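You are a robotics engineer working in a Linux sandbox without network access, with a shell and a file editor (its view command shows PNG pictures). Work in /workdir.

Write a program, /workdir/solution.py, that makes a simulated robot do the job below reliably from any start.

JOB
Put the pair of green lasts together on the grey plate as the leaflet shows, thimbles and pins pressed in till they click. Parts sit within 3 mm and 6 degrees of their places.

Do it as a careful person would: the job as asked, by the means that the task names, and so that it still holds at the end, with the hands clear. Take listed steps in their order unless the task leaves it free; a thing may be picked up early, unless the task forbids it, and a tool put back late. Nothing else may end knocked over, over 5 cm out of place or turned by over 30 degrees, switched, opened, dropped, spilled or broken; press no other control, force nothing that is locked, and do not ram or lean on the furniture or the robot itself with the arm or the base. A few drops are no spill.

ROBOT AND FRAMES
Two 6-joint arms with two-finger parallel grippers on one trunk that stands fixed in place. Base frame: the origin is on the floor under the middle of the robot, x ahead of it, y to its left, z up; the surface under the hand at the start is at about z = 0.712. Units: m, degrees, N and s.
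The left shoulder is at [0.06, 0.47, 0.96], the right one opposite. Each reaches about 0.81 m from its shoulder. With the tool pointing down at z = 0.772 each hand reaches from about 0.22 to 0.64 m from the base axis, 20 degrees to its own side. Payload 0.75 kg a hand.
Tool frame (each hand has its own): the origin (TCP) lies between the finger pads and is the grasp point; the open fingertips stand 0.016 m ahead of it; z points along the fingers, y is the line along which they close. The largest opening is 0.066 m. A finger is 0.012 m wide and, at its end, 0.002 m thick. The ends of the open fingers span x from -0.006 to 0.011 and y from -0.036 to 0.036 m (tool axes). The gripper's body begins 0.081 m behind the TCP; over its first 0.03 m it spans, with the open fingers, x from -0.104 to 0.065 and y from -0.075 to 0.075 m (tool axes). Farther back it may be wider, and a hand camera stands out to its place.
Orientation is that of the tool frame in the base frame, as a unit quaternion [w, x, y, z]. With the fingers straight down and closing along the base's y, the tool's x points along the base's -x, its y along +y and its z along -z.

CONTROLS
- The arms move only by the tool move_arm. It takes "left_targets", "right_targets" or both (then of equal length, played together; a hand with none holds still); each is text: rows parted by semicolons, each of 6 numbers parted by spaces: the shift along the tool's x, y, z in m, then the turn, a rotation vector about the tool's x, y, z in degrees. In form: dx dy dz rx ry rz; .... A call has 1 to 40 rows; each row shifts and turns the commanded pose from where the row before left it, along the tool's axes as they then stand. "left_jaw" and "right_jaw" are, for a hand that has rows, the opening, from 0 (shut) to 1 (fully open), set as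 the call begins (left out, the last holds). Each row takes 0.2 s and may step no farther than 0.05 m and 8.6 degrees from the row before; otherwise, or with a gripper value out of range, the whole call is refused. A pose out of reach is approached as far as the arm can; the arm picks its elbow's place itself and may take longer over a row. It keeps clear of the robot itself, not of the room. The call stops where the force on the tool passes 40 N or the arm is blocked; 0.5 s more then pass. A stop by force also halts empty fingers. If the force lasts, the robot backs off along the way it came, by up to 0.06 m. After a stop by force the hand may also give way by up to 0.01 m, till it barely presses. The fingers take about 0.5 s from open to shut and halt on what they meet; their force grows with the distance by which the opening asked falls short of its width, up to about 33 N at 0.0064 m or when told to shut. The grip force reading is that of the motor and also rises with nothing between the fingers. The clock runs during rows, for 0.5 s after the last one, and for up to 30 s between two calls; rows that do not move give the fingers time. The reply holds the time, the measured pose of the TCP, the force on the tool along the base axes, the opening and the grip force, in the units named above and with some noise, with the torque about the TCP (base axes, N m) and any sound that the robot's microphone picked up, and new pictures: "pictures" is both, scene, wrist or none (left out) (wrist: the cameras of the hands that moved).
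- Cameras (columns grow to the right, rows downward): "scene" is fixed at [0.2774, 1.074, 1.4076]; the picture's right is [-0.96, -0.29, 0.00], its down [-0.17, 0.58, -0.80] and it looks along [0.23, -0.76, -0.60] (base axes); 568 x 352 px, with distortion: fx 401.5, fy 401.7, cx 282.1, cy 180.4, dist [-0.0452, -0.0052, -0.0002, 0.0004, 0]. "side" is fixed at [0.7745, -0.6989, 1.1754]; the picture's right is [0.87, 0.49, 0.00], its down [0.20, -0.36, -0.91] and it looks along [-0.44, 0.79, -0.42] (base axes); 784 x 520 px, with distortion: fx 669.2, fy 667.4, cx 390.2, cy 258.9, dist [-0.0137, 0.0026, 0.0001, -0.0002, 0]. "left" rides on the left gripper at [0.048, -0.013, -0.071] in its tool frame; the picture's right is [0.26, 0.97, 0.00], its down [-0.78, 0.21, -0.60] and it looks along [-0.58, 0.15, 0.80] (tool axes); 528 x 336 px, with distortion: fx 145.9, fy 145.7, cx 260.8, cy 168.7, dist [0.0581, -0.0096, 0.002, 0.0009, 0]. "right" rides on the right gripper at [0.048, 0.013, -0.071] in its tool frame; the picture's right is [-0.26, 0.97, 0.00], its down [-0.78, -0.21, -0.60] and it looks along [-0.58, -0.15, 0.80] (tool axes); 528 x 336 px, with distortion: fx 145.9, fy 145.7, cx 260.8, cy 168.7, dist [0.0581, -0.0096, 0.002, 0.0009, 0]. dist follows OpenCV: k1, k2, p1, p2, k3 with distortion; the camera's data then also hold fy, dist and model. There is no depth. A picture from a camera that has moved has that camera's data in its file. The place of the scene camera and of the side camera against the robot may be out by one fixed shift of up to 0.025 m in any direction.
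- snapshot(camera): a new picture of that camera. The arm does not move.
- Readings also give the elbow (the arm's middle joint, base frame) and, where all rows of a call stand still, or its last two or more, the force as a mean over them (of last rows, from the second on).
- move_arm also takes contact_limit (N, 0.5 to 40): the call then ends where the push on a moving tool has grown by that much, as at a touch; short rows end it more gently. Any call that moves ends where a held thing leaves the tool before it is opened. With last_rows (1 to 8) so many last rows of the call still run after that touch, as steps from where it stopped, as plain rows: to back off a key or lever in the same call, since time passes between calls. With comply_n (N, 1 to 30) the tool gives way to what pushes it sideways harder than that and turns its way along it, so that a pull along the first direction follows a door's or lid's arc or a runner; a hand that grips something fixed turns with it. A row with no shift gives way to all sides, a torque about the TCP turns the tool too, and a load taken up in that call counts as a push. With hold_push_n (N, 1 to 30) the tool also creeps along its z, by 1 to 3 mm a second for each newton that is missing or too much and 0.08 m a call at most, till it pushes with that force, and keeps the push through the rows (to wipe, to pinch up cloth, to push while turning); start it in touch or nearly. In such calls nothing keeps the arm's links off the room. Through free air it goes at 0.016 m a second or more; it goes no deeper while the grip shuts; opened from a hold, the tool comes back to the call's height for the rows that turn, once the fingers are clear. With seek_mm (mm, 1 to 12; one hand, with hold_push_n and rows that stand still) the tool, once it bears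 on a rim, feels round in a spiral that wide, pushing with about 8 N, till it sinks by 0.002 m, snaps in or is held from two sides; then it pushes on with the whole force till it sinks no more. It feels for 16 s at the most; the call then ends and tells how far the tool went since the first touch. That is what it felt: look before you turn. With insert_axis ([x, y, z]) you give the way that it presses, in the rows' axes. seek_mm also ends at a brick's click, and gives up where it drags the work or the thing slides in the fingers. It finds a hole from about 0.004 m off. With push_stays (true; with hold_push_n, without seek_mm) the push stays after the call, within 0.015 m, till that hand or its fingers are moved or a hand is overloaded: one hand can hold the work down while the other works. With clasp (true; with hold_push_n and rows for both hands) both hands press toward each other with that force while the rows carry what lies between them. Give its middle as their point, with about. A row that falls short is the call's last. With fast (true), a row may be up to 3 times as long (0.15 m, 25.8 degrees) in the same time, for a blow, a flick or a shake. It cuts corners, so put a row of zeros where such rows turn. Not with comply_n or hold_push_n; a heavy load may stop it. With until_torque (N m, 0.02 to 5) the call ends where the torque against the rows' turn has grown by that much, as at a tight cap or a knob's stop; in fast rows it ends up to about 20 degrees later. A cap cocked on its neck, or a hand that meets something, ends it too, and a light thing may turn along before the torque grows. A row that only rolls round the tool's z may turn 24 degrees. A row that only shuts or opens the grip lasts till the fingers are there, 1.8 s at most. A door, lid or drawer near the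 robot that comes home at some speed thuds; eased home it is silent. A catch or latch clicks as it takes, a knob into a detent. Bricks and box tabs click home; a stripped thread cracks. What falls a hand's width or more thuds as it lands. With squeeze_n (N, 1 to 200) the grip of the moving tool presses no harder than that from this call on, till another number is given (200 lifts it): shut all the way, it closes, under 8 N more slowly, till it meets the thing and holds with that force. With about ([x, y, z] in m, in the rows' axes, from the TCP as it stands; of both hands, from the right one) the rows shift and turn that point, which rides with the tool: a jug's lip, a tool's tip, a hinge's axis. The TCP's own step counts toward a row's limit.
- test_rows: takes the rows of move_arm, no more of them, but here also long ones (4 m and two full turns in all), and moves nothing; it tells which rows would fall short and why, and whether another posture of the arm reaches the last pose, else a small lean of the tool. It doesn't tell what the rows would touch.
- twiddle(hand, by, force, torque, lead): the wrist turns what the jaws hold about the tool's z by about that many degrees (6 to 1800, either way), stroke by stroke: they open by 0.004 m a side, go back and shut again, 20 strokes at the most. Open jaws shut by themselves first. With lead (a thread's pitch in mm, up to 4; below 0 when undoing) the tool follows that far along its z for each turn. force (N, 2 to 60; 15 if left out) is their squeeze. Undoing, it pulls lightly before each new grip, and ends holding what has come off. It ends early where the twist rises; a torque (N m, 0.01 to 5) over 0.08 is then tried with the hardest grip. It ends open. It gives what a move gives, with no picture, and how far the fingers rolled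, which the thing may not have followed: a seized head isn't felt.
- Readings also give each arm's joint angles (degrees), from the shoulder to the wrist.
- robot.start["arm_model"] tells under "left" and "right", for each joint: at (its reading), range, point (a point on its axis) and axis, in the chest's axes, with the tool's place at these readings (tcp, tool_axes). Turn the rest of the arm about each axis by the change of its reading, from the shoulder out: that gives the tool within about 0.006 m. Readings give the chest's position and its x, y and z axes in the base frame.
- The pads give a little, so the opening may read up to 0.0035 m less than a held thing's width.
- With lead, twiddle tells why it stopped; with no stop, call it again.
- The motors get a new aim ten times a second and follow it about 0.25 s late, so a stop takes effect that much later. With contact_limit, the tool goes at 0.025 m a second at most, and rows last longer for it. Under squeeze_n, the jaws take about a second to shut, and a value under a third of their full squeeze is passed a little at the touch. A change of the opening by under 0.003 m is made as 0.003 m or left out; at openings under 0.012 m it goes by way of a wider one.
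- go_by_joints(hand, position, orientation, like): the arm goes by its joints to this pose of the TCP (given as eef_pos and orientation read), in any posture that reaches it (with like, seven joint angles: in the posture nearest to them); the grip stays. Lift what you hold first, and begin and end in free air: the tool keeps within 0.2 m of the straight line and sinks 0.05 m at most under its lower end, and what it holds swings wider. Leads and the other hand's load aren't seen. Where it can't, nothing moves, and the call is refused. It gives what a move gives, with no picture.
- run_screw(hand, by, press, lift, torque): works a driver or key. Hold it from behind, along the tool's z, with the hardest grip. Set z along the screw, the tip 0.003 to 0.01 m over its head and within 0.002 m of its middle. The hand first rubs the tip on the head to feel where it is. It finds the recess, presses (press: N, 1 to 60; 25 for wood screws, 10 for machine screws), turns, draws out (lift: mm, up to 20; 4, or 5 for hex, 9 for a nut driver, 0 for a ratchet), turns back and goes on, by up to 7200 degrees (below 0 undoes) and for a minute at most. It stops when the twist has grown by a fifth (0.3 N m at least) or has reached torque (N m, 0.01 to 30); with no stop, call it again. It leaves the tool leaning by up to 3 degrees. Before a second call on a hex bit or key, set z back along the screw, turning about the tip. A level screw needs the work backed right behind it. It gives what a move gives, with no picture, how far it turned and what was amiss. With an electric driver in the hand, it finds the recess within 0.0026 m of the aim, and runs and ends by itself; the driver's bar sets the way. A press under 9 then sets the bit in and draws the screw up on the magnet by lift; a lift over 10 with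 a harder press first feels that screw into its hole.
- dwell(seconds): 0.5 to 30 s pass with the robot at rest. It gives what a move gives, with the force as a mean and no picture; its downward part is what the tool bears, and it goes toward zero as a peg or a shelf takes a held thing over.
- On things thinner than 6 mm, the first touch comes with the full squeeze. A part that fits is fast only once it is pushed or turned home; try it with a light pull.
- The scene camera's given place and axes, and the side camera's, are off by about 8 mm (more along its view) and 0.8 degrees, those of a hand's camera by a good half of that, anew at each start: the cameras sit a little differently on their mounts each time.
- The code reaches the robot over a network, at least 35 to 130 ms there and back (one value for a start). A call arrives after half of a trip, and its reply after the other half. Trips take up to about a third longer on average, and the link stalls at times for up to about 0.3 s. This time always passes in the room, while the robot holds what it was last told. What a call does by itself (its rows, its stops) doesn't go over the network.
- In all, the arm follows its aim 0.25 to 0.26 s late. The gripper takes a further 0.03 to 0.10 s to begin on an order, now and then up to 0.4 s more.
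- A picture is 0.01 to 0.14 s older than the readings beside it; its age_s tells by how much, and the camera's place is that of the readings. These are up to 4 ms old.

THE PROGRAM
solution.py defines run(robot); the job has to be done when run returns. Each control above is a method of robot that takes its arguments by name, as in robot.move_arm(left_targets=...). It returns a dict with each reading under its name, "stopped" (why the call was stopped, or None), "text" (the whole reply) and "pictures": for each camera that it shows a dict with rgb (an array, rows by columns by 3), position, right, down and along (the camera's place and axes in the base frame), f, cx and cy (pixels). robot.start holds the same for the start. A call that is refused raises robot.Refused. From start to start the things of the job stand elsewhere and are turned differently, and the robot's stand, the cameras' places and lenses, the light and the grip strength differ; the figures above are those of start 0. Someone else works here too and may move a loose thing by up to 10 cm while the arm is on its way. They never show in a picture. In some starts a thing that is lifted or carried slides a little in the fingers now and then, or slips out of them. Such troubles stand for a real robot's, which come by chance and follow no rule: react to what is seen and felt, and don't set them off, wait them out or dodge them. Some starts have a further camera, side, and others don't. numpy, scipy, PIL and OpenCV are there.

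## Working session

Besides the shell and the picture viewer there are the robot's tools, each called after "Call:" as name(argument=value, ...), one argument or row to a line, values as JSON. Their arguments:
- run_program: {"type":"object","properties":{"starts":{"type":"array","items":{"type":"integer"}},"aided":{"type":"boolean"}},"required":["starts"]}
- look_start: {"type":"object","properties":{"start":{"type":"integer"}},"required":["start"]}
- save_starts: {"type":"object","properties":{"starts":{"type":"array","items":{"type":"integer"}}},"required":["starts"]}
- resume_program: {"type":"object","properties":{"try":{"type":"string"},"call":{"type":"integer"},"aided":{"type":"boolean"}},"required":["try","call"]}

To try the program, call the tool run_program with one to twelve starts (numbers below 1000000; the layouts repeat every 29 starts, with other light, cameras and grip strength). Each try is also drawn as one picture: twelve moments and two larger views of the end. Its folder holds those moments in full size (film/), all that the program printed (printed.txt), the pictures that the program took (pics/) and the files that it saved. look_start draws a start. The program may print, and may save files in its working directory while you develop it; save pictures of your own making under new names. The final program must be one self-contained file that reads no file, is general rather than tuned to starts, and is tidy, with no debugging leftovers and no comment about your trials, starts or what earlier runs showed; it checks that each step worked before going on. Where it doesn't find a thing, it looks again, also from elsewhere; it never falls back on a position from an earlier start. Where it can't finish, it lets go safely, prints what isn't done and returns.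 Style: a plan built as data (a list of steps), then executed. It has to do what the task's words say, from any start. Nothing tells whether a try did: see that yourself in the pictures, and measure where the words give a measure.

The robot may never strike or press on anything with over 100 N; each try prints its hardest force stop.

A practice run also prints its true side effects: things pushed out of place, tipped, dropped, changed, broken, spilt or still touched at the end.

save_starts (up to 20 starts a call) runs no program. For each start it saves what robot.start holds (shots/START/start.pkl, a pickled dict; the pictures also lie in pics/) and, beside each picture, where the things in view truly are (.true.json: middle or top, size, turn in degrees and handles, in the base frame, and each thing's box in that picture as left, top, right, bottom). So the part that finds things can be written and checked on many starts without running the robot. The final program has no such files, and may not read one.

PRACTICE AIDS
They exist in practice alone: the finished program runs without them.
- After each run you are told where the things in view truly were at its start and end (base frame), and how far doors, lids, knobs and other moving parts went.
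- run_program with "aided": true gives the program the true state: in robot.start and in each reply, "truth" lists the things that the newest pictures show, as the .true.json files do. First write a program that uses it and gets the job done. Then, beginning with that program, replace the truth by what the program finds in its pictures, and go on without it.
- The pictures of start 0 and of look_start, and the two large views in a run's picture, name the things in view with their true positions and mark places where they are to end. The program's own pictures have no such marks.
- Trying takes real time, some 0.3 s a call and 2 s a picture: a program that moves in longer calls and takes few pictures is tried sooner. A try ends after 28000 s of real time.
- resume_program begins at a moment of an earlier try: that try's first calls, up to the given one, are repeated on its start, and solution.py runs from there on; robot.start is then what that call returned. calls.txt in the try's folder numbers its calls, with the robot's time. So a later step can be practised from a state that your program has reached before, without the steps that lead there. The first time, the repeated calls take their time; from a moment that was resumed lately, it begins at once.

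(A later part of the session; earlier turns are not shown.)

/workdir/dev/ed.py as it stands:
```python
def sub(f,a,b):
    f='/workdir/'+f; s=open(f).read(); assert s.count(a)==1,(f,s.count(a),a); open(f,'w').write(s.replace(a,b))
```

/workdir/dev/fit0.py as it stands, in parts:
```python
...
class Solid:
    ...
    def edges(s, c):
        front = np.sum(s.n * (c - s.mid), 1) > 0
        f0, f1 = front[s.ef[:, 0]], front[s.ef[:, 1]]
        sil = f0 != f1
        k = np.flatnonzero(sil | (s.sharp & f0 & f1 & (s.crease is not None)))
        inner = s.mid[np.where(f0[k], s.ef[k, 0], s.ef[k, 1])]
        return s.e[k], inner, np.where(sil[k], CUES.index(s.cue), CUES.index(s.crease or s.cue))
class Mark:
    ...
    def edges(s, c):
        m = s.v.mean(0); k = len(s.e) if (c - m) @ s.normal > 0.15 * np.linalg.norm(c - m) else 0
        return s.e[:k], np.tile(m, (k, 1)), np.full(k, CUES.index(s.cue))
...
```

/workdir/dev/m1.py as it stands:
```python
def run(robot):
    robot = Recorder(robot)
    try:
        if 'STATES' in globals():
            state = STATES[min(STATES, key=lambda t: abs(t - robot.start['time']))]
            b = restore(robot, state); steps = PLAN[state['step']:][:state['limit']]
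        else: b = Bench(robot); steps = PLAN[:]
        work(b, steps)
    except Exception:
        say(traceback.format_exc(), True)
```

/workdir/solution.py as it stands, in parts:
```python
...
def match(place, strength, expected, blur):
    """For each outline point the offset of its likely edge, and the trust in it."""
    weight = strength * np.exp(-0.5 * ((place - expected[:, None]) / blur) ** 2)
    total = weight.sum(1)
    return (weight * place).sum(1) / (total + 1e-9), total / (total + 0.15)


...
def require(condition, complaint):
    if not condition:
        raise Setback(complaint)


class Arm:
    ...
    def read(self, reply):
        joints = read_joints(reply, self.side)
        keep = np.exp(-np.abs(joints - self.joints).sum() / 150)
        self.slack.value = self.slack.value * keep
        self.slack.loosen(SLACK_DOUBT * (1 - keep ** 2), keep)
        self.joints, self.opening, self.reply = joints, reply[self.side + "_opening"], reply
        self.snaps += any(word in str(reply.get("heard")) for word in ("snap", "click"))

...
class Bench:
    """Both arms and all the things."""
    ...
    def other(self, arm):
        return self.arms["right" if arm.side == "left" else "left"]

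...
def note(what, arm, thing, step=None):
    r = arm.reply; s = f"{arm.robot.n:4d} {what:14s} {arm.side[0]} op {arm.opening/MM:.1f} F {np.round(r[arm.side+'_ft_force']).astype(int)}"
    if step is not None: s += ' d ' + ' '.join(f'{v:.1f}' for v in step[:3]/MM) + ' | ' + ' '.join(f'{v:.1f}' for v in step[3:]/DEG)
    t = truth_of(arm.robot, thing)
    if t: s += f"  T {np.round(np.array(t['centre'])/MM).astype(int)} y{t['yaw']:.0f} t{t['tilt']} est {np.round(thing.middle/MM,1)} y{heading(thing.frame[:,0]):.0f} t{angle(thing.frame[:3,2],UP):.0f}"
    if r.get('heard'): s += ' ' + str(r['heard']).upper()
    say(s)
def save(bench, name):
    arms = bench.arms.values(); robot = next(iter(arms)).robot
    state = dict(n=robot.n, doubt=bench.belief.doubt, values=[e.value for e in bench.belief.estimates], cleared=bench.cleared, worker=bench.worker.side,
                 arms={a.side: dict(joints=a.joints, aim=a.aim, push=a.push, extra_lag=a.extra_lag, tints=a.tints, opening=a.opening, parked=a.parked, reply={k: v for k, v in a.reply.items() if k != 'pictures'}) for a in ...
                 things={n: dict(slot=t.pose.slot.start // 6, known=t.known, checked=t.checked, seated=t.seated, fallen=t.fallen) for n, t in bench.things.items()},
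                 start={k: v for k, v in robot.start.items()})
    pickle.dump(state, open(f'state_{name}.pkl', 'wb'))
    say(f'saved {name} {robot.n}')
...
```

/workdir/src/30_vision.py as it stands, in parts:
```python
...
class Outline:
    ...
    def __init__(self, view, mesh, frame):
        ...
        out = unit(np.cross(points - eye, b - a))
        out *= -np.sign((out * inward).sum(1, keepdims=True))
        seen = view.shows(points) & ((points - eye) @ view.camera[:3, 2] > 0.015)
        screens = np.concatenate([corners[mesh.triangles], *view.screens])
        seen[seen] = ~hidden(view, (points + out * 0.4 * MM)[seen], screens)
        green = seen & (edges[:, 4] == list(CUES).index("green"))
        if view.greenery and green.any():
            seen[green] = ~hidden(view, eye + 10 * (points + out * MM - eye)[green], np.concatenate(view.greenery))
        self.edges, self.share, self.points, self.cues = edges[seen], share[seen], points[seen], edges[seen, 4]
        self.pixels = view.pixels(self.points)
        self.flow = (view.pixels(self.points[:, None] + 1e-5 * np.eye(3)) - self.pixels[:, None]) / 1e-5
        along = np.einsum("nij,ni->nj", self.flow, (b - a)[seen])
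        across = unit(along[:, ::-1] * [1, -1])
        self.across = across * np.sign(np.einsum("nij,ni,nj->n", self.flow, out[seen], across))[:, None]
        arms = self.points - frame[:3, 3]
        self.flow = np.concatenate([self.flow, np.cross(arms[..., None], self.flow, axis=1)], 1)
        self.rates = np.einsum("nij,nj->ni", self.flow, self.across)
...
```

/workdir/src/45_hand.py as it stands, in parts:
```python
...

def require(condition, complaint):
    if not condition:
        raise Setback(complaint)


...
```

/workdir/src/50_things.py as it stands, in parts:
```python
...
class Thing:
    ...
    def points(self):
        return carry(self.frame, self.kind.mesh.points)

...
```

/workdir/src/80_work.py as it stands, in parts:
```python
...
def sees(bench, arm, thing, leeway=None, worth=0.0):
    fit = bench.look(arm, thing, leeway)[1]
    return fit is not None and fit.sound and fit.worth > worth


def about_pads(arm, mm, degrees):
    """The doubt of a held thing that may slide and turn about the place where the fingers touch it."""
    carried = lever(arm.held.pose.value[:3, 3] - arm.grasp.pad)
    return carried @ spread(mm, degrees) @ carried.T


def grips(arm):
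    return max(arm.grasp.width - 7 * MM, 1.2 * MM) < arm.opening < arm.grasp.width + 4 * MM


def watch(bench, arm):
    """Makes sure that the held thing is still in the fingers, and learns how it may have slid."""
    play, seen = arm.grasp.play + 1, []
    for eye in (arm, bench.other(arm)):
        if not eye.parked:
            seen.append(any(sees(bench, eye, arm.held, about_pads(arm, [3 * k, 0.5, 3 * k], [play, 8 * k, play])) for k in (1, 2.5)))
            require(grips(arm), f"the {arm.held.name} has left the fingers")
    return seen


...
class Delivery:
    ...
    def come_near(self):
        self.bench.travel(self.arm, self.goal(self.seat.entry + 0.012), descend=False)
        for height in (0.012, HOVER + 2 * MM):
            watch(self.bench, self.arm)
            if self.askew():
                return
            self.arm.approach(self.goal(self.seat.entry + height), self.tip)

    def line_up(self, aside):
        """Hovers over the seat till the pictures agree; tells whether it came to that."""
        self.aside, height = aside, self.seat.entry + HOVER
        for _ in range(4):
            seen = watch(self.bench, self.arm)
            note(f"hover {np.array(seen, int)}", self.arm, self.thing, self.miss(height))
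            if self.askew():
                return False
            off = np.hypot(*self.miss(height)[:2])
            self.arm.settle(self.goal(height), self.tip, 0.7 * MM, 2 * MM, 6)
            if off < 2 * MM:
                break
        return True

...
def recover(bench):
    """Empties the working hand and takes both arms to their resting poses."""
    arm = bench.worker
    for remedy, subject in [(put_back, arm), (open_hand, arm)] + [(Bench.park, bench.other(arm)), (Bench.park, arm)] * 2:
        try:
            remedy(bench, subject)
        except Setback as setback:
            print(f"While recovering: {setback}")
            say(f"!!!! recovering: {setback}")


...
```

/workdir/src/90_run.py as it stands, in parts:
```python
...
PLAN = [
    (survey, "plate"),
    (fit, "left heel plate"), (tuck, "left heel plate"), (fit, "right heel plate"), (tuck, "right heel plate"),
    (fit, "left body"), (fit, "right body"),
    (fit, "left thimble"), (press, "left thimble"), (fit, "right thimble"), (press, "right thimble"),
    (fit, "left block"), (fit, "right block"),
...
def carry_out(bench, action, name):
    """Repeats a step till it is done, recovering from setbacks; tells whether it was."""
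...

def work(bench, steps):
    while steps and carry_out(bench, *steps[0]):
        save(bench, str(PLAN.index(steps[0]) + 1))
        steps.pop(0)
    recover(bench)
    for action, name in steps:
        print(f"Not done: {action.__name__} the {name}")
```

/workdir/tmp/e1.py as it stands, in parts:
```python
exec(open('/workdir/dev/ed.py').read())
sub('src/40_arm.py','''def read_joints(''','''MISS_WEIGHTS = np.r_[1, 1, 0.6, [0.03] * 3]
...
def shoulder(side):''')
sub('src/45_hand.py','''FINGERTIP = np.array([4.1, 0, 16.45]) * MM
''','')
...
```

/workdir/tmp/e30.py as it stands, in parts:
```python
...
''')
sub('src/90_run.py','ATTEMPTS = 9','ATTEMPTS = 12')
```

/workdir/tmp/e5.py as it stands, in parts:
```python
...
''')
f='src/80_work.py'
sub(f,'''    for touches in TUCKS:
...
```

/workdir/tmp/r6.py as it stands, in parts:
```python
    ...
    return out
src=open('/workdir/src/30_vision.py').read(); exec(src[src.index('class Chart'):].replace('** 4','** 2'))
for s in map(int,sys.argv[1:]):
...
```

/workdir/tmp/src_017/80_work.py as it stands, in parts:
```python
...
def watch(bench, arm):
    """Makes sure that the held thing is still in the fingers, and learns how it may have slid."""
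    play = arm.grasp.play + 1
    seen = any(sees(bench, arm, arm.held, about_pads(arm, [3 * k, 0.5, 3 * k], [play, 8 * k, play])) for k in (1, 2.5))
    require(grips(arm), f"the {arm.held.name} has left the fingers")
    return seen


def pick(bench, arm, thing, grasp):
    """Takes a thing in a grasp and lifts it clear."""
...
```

```bash
cd /workdir; python3 - <<'E'
exec(open('/workdir/dev/ed.py').read())
f='src/80_work.py'
sub(f,'''    play, seen = arm.grasp.play + 1, []
    for eye in (arm, bench.other(arm)):
        if not eye.parked:
            seen.append(any(sees(bench, eye, arm.held, about_pads(arm, [3 * k, 0.5, 3 * k], [play, 8 * k, play])) for k in (1, 2.5)))
            require(grips(arm), f"the {arm.held.name} has left the fingers")
    return seen
''','''    play = arm.grasp.play + 1
    for eye in (eye for eye in (arm, bench.other(arm)) if not eye.parked):
        for scale in (1, 2.5):
            if sees(bench, eye, arm.held, about_pads(arm, [3 * scale, 0.5, 3 * scale], [play, 8 * scale, play])):
                break
        require(grips(arm), f"the {arm.held.name} has left the fingers")
''')
sub(f,'''            seen = watch(self.bench, self.arm)
            note(f"hover {np.array(seen, int)}",''','''            watch(self.bench, self.arm)
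            note("hover",''')
f='src/90_run.py'
s=open(f).read(); a=s.index('def work')
s=s[:a]+'''def work(bench, steps):
    """Carries out steps in their order, and returns those that are left undone."""
    for count, step in enumerate(steps):
        if not carry_out(bench, *step):
            return steps[count:]
        save(bench, str(PLAN.index(step) + 1))
    return []


def run(robot):
    bench = Bench(robot)
    undone = work(bench, PLAN)
    recover(bench)
    for action, name in undone:
        print(f"Not done: {action.__name__} the {name}")
    if not undone:
        print("Both lasts are put together and tied.")
'''
open(f,'w').write(s)
sub('dev/m1.py','work(b, steps)','undone = work(b, steps); recover(b); print("Not done:", [n for _, n in undone][:1])')
E
cat > dev/final.py <<'E'
import glob,re
src=''.join(open(f).read() for f in sorted(glob.glob('/workdir/src/[0-9]*.py')))
src=''.join(l for l in src.splitlines(True) if not re.match(r'\s*(note\(|say\(|save\(|thing\.cost = )',l))
assert not re.search(r'\b(note|say|save|open)\(|truth',src)
open('/workdir/solution.py','w').write(src); compile(src,'solution.py','exec'); print(len(src.splitlines()),'lines, longest',max(map(len,src.splitlines())))
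E
python3 dev/final.py; cat dev/lint.py; cat src/10_geom.py src/40_arm.py; python3 -m pyflakes solution.py
```

```text
2111 lines, longest 149
import ast,builtins,symtable,sys,re
src=open('/workdir/solution.py').read(); top=symtable.symtable(src,'s','exec')
defined={s.get_name() for s in top.get_symbols() if s.is_assigned() or s.is_imported() or s.is_namespace()}|set(dir(builtins)); used=set()
def walk(t):
    for s in t.get_symbols():
        if s.is_referenced() and (s.is_global() or t is top):
            used.add(s.get_name())
            if s.get_name() not in defined: print('undefined',s.get_name(),'in',t.get_name())
    for c in t.get_children(): walk(c)
walk(top)
print('unused',sorted(defined-used-set(dir(builtins))))
attrs={n.attr for n in ast.walk(ast.parse(src)) if isinstance(n,ast.Attribute) and isinstance(n.ctx,ast.Load)}
for n in ast.walk(ast.parse(src)):
    if isinstance(n,ast.ClassDef):
        for m in n.body:
            if isinstance(m,ast.FunctionDef) and not m.name.startswith('__') and m.name not in attrs: print('unused method',n.name,m.name)
    if isinstance(n,ast.Attribute) and isinstance(n.ctx,ast.Store) and n.attr not in attrs: print('unread attribute',n.attr)
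print('longest line',max(map(len,src.splitlines())))
import cv2
import numpy as np
from scipy.spatial import KDTree

MM = 1e-3
DEG = np.pi / 180
TABLE = 0.712
AHEAD, _, UP = np.eye(3)
SIGN = {"left": 1, "right": -1}


# ---------------------------------------------------------------- poses

def turn(vector):
    """Rotation matrix of a rotation vector in radians."""
    return cv2.Rodrigues(np.array(vector, float))[0]


def about(axis, degrees):
    """Rotation matrix about the axis 'x', 'y' or 'z'."""
    return turn(np.eye(3)["xyz".index(axis)] * degrees * DEG)


def turn_vector(rotation):
    """Rotation vector of a rotation matrix, in radians."""
    skew = (rotation - rotation.T)[[2, 0, 1], [1, 2, 0]] / 2
    sine, cosine = np.linalg.norm(skew), (np.trace(rotation) - 1) / 2
    if cosine < -0.99:
        return cv2.Rodrigues(np.array(rotation))[0].ravel()
    return skew * (np.arctan2(sine, cosine) / sine if sine > 1e-12 else 1.0)


def pose(place=(0, 0, 0), rotation=np.eye(3)):
    out = np.eye(4)
    out[:3, :3], out[:3, 3] = rotation, place
    return out


def flat(x, y, yaw=0.0, z=TABLE):
    return pose((x, y, z), about("z", yaw))


def inverse(frame):
    return pose(-frame[:3, 3] @ frame[:3, :3], frame[:3, :3].T)


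def carry(frame, points):
    return np.asarray(points) @ frame[:3, :3].T + frame[:3, 3]


def shifted(frame, shift):
    return pose(frame[:3, 3] + shift, frame[:3, :3])


def nudged(frame, step):
    """The frame shifted by step[:3] and turned about its own origin by step[3:]."""
    return pose(frame[:3, 3] + step[:3], turn(step[3:]) @ frame[:3, :3])


def step_to(start, end):
    """The step that nudges one frame into another."""
    return np.r_[end[:3, 3] - start[:3, 3], turn_vector(end[:3, :3] @ start[:3, :3].T)]


def lever(arm):
    """Maps a small step about one point to the same motion about a point `arm` away."""
    out = np.eye(6)
    out[:3, 3:] = np.cross(np.eye(3), arm).T
    return out


def spread(mm, degrees, rotation=np.eye(3)):
    """Covariance of a step, from its deviations along and about the axes of `rotation`."""
    root = np.kron(np.eye(2), rotation) * np.r_[np.ones(3) * mm * MM, np.ones(3) * degrees * DEG]
    return root @ root.T


def unit(vectors):
    return vectors / (np.linalg.norm(vectors, axis=-1, keepdims=True) + 1e-15)


def heading(vector):
    return np.arctan2(vector[1], vector[0]) / DEG


def angle(a, b):
    return np.arccos(np.clip(unit(a) @ unit(b), -1, 1)) / DEG


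# ---------------------------------------------------------------- meshes

# How the colour changes across an edge, from outside to inside; "any" has no fixed sense.
CUES = {"any": (0, 0, 0), "dark": (-.33, -.34, -.33), "green": (-.7, 1, -.3), "brass": (.8, .1, -.9),
        "red": (1, -.7, -.3), "bare": (.7, -1, .3)}
CUE_COLOURS = np.array(list(CUES.values()), np.float32)


class Mesh:
    """Corner points, quadrilateral faces, and edges as (point, point, face, face, cue)."""

    def __init__(self, points, faces, edges, solid):
        self.points, self.faces, self.edges, self.solid = points, faces, edges, solid
        corners = points[faces]
        self.normals = unit(np.cross(corners[:, 2] - corners[:, 0], corners[:, 3] - corners[:, 1]))
        self.middles = corners.mean(1)
        self.triangles = np.r_[faces[solid][:, :3], faces[solid][:, [0, 2, 3]]]

    def __add__(self, other):
        p, f = len(self.points), len(self.faces)
        return Mesh(np.r_[self.points, other.points], np.r_[self.faces, other.faces + p],
                    np.r_[self.edges, other.edges + [p, p, f, f, 0]], np.r_[self.solid, other.solid])

    def moved(self, frame):
        return Mesh(carry(frame, self.points), self.faces, self.edges, self.solid)

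    def plain(self):
        """The same shape without edges to look for."""
        return Mesh(self.points, self.faces, self.edges[:0], self.solid)

    def mirrored(self):
        return Mesh(self.points * [1, -1, 1], self.faces[:, ::-1], self.edges, self.solid)


def loft(rings, cue):
    """A closed solid through anticlockwise rings of points in mm, from the bottom up."""
    rings = np.array(rings, float) * MM
    ends = np.repeat(rings[[0, -1]].mean(1, keepdims=True), rings.shape[1], 1)
    rings = np.r_[ends[:1], rings, ends[1:]]
    point = np.arange(rings.size // 3).reshape(rings.shape[:2])
    face, beside = point[:-1], np.roll(point, -1, 1)
    faces = np.stack([point[:-1], beside[:-1], beside[1:], point[1:]], -1).reshape(-1, 4)
    upright = np.stack([point[:-1], point[1:], face, np.roll(face, 1, 1)], -1)[1:-1]
    level = np.stack([point[1:-1], beside[1:-1], face[1:], face[:-1]], -1)
    edges = np.r_[upright.reshape(-1, 4), level.reshape(-1, 4)]
    edges = np.c_[edges, np.full(len(edges), list(CUES).index(cue))]
    return Mesh(rings.reshape(-1, 3), faces, edges, np.ones(len(faces), bool))


def rim(ring, cue):
    """The border of a flat patch that is seen from above only, such as the mouth of a hole."""
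    n = len(ring)
    k = np.arange(n)
    faces = np.array([np.arange(4) * n // 4, [0] * 4])
    edges = np.c_[k, (k + 1) % n, 0 * k, 0 * k + 1, 0 * k + list(CUES).index(cue)]
    return Mesh(np.array(ring) * MM, faces, edges, np.zeros(2, bool))


def circle(radius, z, at=(0, 0), n=16):
    a = np.arange(n) * 2 * np.pi / n
    radius = radius * (1 + 3.3 / n ** 2)
    return np.c_[at[0] + radius * np.cos(a), at[1] + radius * np.sin(a), np.full(n, z)]


def oblong(x0, x1, y0, y1, z):
    return np.array([[x0, y0, z], [x1, y0, z], [x1, y1, z], [x0, y1, z]], float)


def lathe(profile, cue, at=(0, 0), n=16):
    return loft([circle(radius, z, at, n) for radius, z in profile], cue)


def joined(meshes):
    return sum(meshes[1:], meshes[0])


def box(half_x, half_y, height, cue):
    return loft([oblong(-half_x, half_x, -half_y, half_y, z) for z in (0, height)], cue)


# ---------------------------------------------------------------- arm geometry

JOINT_LOW = np.array([-175, -104, 2, -175, -105, -175])
JOINT_HIGH = np.array([175, 70, 178, 175, 126, 175])
LINKS = np.array([[0, 0, 0], [0.0595, 0, 0.3], [0, 0, 0.2], [0, 0, 0.1], [0, 0, 0], [0, 0, 0.1998]])
LINK_MASSES = np.array([0, 0.8, 0.32, 0.42, 0.1, 0.85])
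LINK_CENTRES = np.array([[0, 0, 0], [0.02, 0, 0.23], [0, 0, 0.1], [0, 0, 0.05], [0, 0, 0.045], [-0.012, 0, 0.1]])
FINGERTIP = np.array([4.1, 0, 16.45]) * MM


def shoulder(side):
    return np.array([0.06, 0.47 * SIGN[side], 0.96])


def chain(side, joints):
    """Tool pose, its Jacobian per degree, and the joints' gravity torques."""
    rotation, place = np.eye(3), shoulder(side)
    axes, pivots, centres = np.zeros((3, 6, 3))
    for k, axis in enumerate("zyyzyz"):
        rotation = rotation @ about(axis, joints[k])
        axes[k], pivots[k], centres[k] = rotation[:, "xyz".index(axis)], place, place + rotation @ LINK_CENTRES[k]
        place = place + rotation @ LINKS[k]
    masses = np.cumsum(LINK_MASSES[::-1])[::-1, None]
    moments = np.cumsum((LINK_MASSES[:, None] * centres)[::-1], 0)[::-1] - masses * pivots
    torques = 9.81 * (axes[:, 1] * moments[:, 0] - axes[:, 0] * moments[:, 1])
    return pose(place, rotation), np.c_[np.cross(axes, place - pivots), axes].T * DEG, torques


def joints_for(side, tool, margin=2.0):
    """The elbow-up joint angles for a tool pose, or None if it is out of reach."""
    wrist = tool[:3, 3] - tool[:3, 2] * LINKS[5, 2] - shoulder(side)
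    upper, fore, kink = np.linalg.norm(LINKS[1]), 0.3, np.arctan2(LINKS[1, 0], LINKS[1, 2])
    cosine = (wrist @ wrist - upper ** 2 - fore ** 2) / (2 * upper * fore)
    if abs(cosine) > np.cos((12 + margin) * DEG):
        return None
    bend = np.arccos(cosine)
    lift = np.arctan2(np.hypot(*wrist[:2]), wrist[2]) - np.arctan2(fore * np.sin(bend), upper + fore * cosine) - kink
    hand = (about("z", heading(wrist)) @ about("y", (lift + bend + kink) / DEG)).T @ tool[:3, :3]
    joints = np.array([heading(wrist), lift / DEG, (bend + kink) / DEG, heading(hand[:, 2]),
                       np.arccos(np.clip(hand[2, 2], -1, 1)) / DEG, heading(hand[2] * [-1, 1, 1])])
    if (joints < JOINT_LOW + margin).any() or (joints > JOINT_HIGH - margin).any() or joints[4] < 16 + margin:
        return None
    return joints


MISS_WEIGHTS = np.r_[1, 1, 0.6, [0.03] * 3]
SAFE_LOW, SAFE_HIGH = np.array([-173, -102, 24, -173, 15, -173]), JOINT_HIGH - 1


def levers(side, angles, point):
    """How each joint moves a point given in the tool's frame, weighted as a miss is."""
    tool, jacobian, _ = chain(side, angles)
    return lever(tool[:3, :3] @ point) @ jacobian * MISS_WEIGHTS[:, None]


def resolve(side, angles, miss, point, still=()):
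    """The change of the joints that best makes up a miss, without the `still` ones and within their limits."""
    effect, damping = levers(side, angles, point), np.full(6, 0.15 * MM)
    damping[list(still)] = 1
    for _ in range(3):
        change = np.linalg.solve(effect.T @ effect + np.diag(damping ** 2), effect.T @ (miss * MISS_WEIGHTS))
        damping[np.where(change > 0, angles + change > SAFE_HIGH, angles + change < SAFE_LOW)] = 1
    return change


def line(side, angles, tool, stride):
    """Joint angles along a straight line to a pose; at the end of a joint's range the tool's turn gives way."""
    start, end = (frame @ pose(FINGERTIP) for frame in (chain(side, angles)[0], tool))
    whole, path = step_to(start, end), []
    for share in np.linspace(0, 1, int(np.linalg.norm(whole * [1, 1, 1, 0.1, 0.1, 0.1]) / stride) + 2)[1:]:
        for _ in range(4):
            miss = step_to(chain(side, angles)[0] @ pose(FINGERTIP), nudged(start, whole * share))
            change = resolve(side, angles, miss, FINGERTIP)
            angles = angles + change / max(np.abs(change).max() / 4, 1)
        path.append(angles)
    return path


def read_joints(reply, side):
    """Joint angles in one sense for both arms, sharpened by the finer reading of the tool's pose."""
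    joints = np.delete(reply[side + "_joint angles"], 2) * np.where([1, 0, 0, 1, 0, 1], -SIGN[side], 1)
    tool, jacobian, _ = chain(side, joints)
    weights = 1 / np.r_[[0.1 * MM] * 3, [0.04 * DEG] * 3]
    misfit = step_to(tool, read_tool(reply, side)) * weights
    return joints + np.linalg.lstsq(np.r_[jacobian * weights[:, None], np.eye(6) / 0.03], np.r_[misfit, np.zeros(6)], rcond=None)[0]


def read_tool(reply, side):
    w, *vector = reply[side + "_orientation"]
    return pose(reply[side + "_eef_pos"], turn(unit(np.array(vector)) * 2 * np.arctan2(np.linalg.norm(vector), w)))


def read_camera(picture):
    left, _, right = np.linalg.svd(np.array([picture["right"], picture["down"], picture["along"]]).T)
    return pose(picture["position"], left @ right)
python3.13: No module named pyflakes
```

```bash
cd /workdir; python3 - <<'E'
exec(open('/workdir/dev/ed.py').read())
sub('src/30_vision.py',"self.edges, self.share, self.points, self.cues = edges[seen], share[seen], points[seen], edges[seen, 4]","self.points, self.cues = points[seen], edges[seen, 4]")
sub('src/45_hand.py','''def require(condition''','''# A reckoning that breaks down is dealt with like a setback.
MISHAPS = (Setback, ValueError, LookupError, cv2.error)


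def require(condition''')
sub('src/90_run.py',"except Setback as","except MISHAPS as")
sub('src/80_work.py',"except Setback as","except MISHAPS as")
E
python3 dev/final.py; python3 dev/lint.py; cp -r src tmp/src_040
```

```text
2115 lines, longest 149
unused ['_', 'block_hooks', 'opening', 'run', 'top']
longest line 149
```

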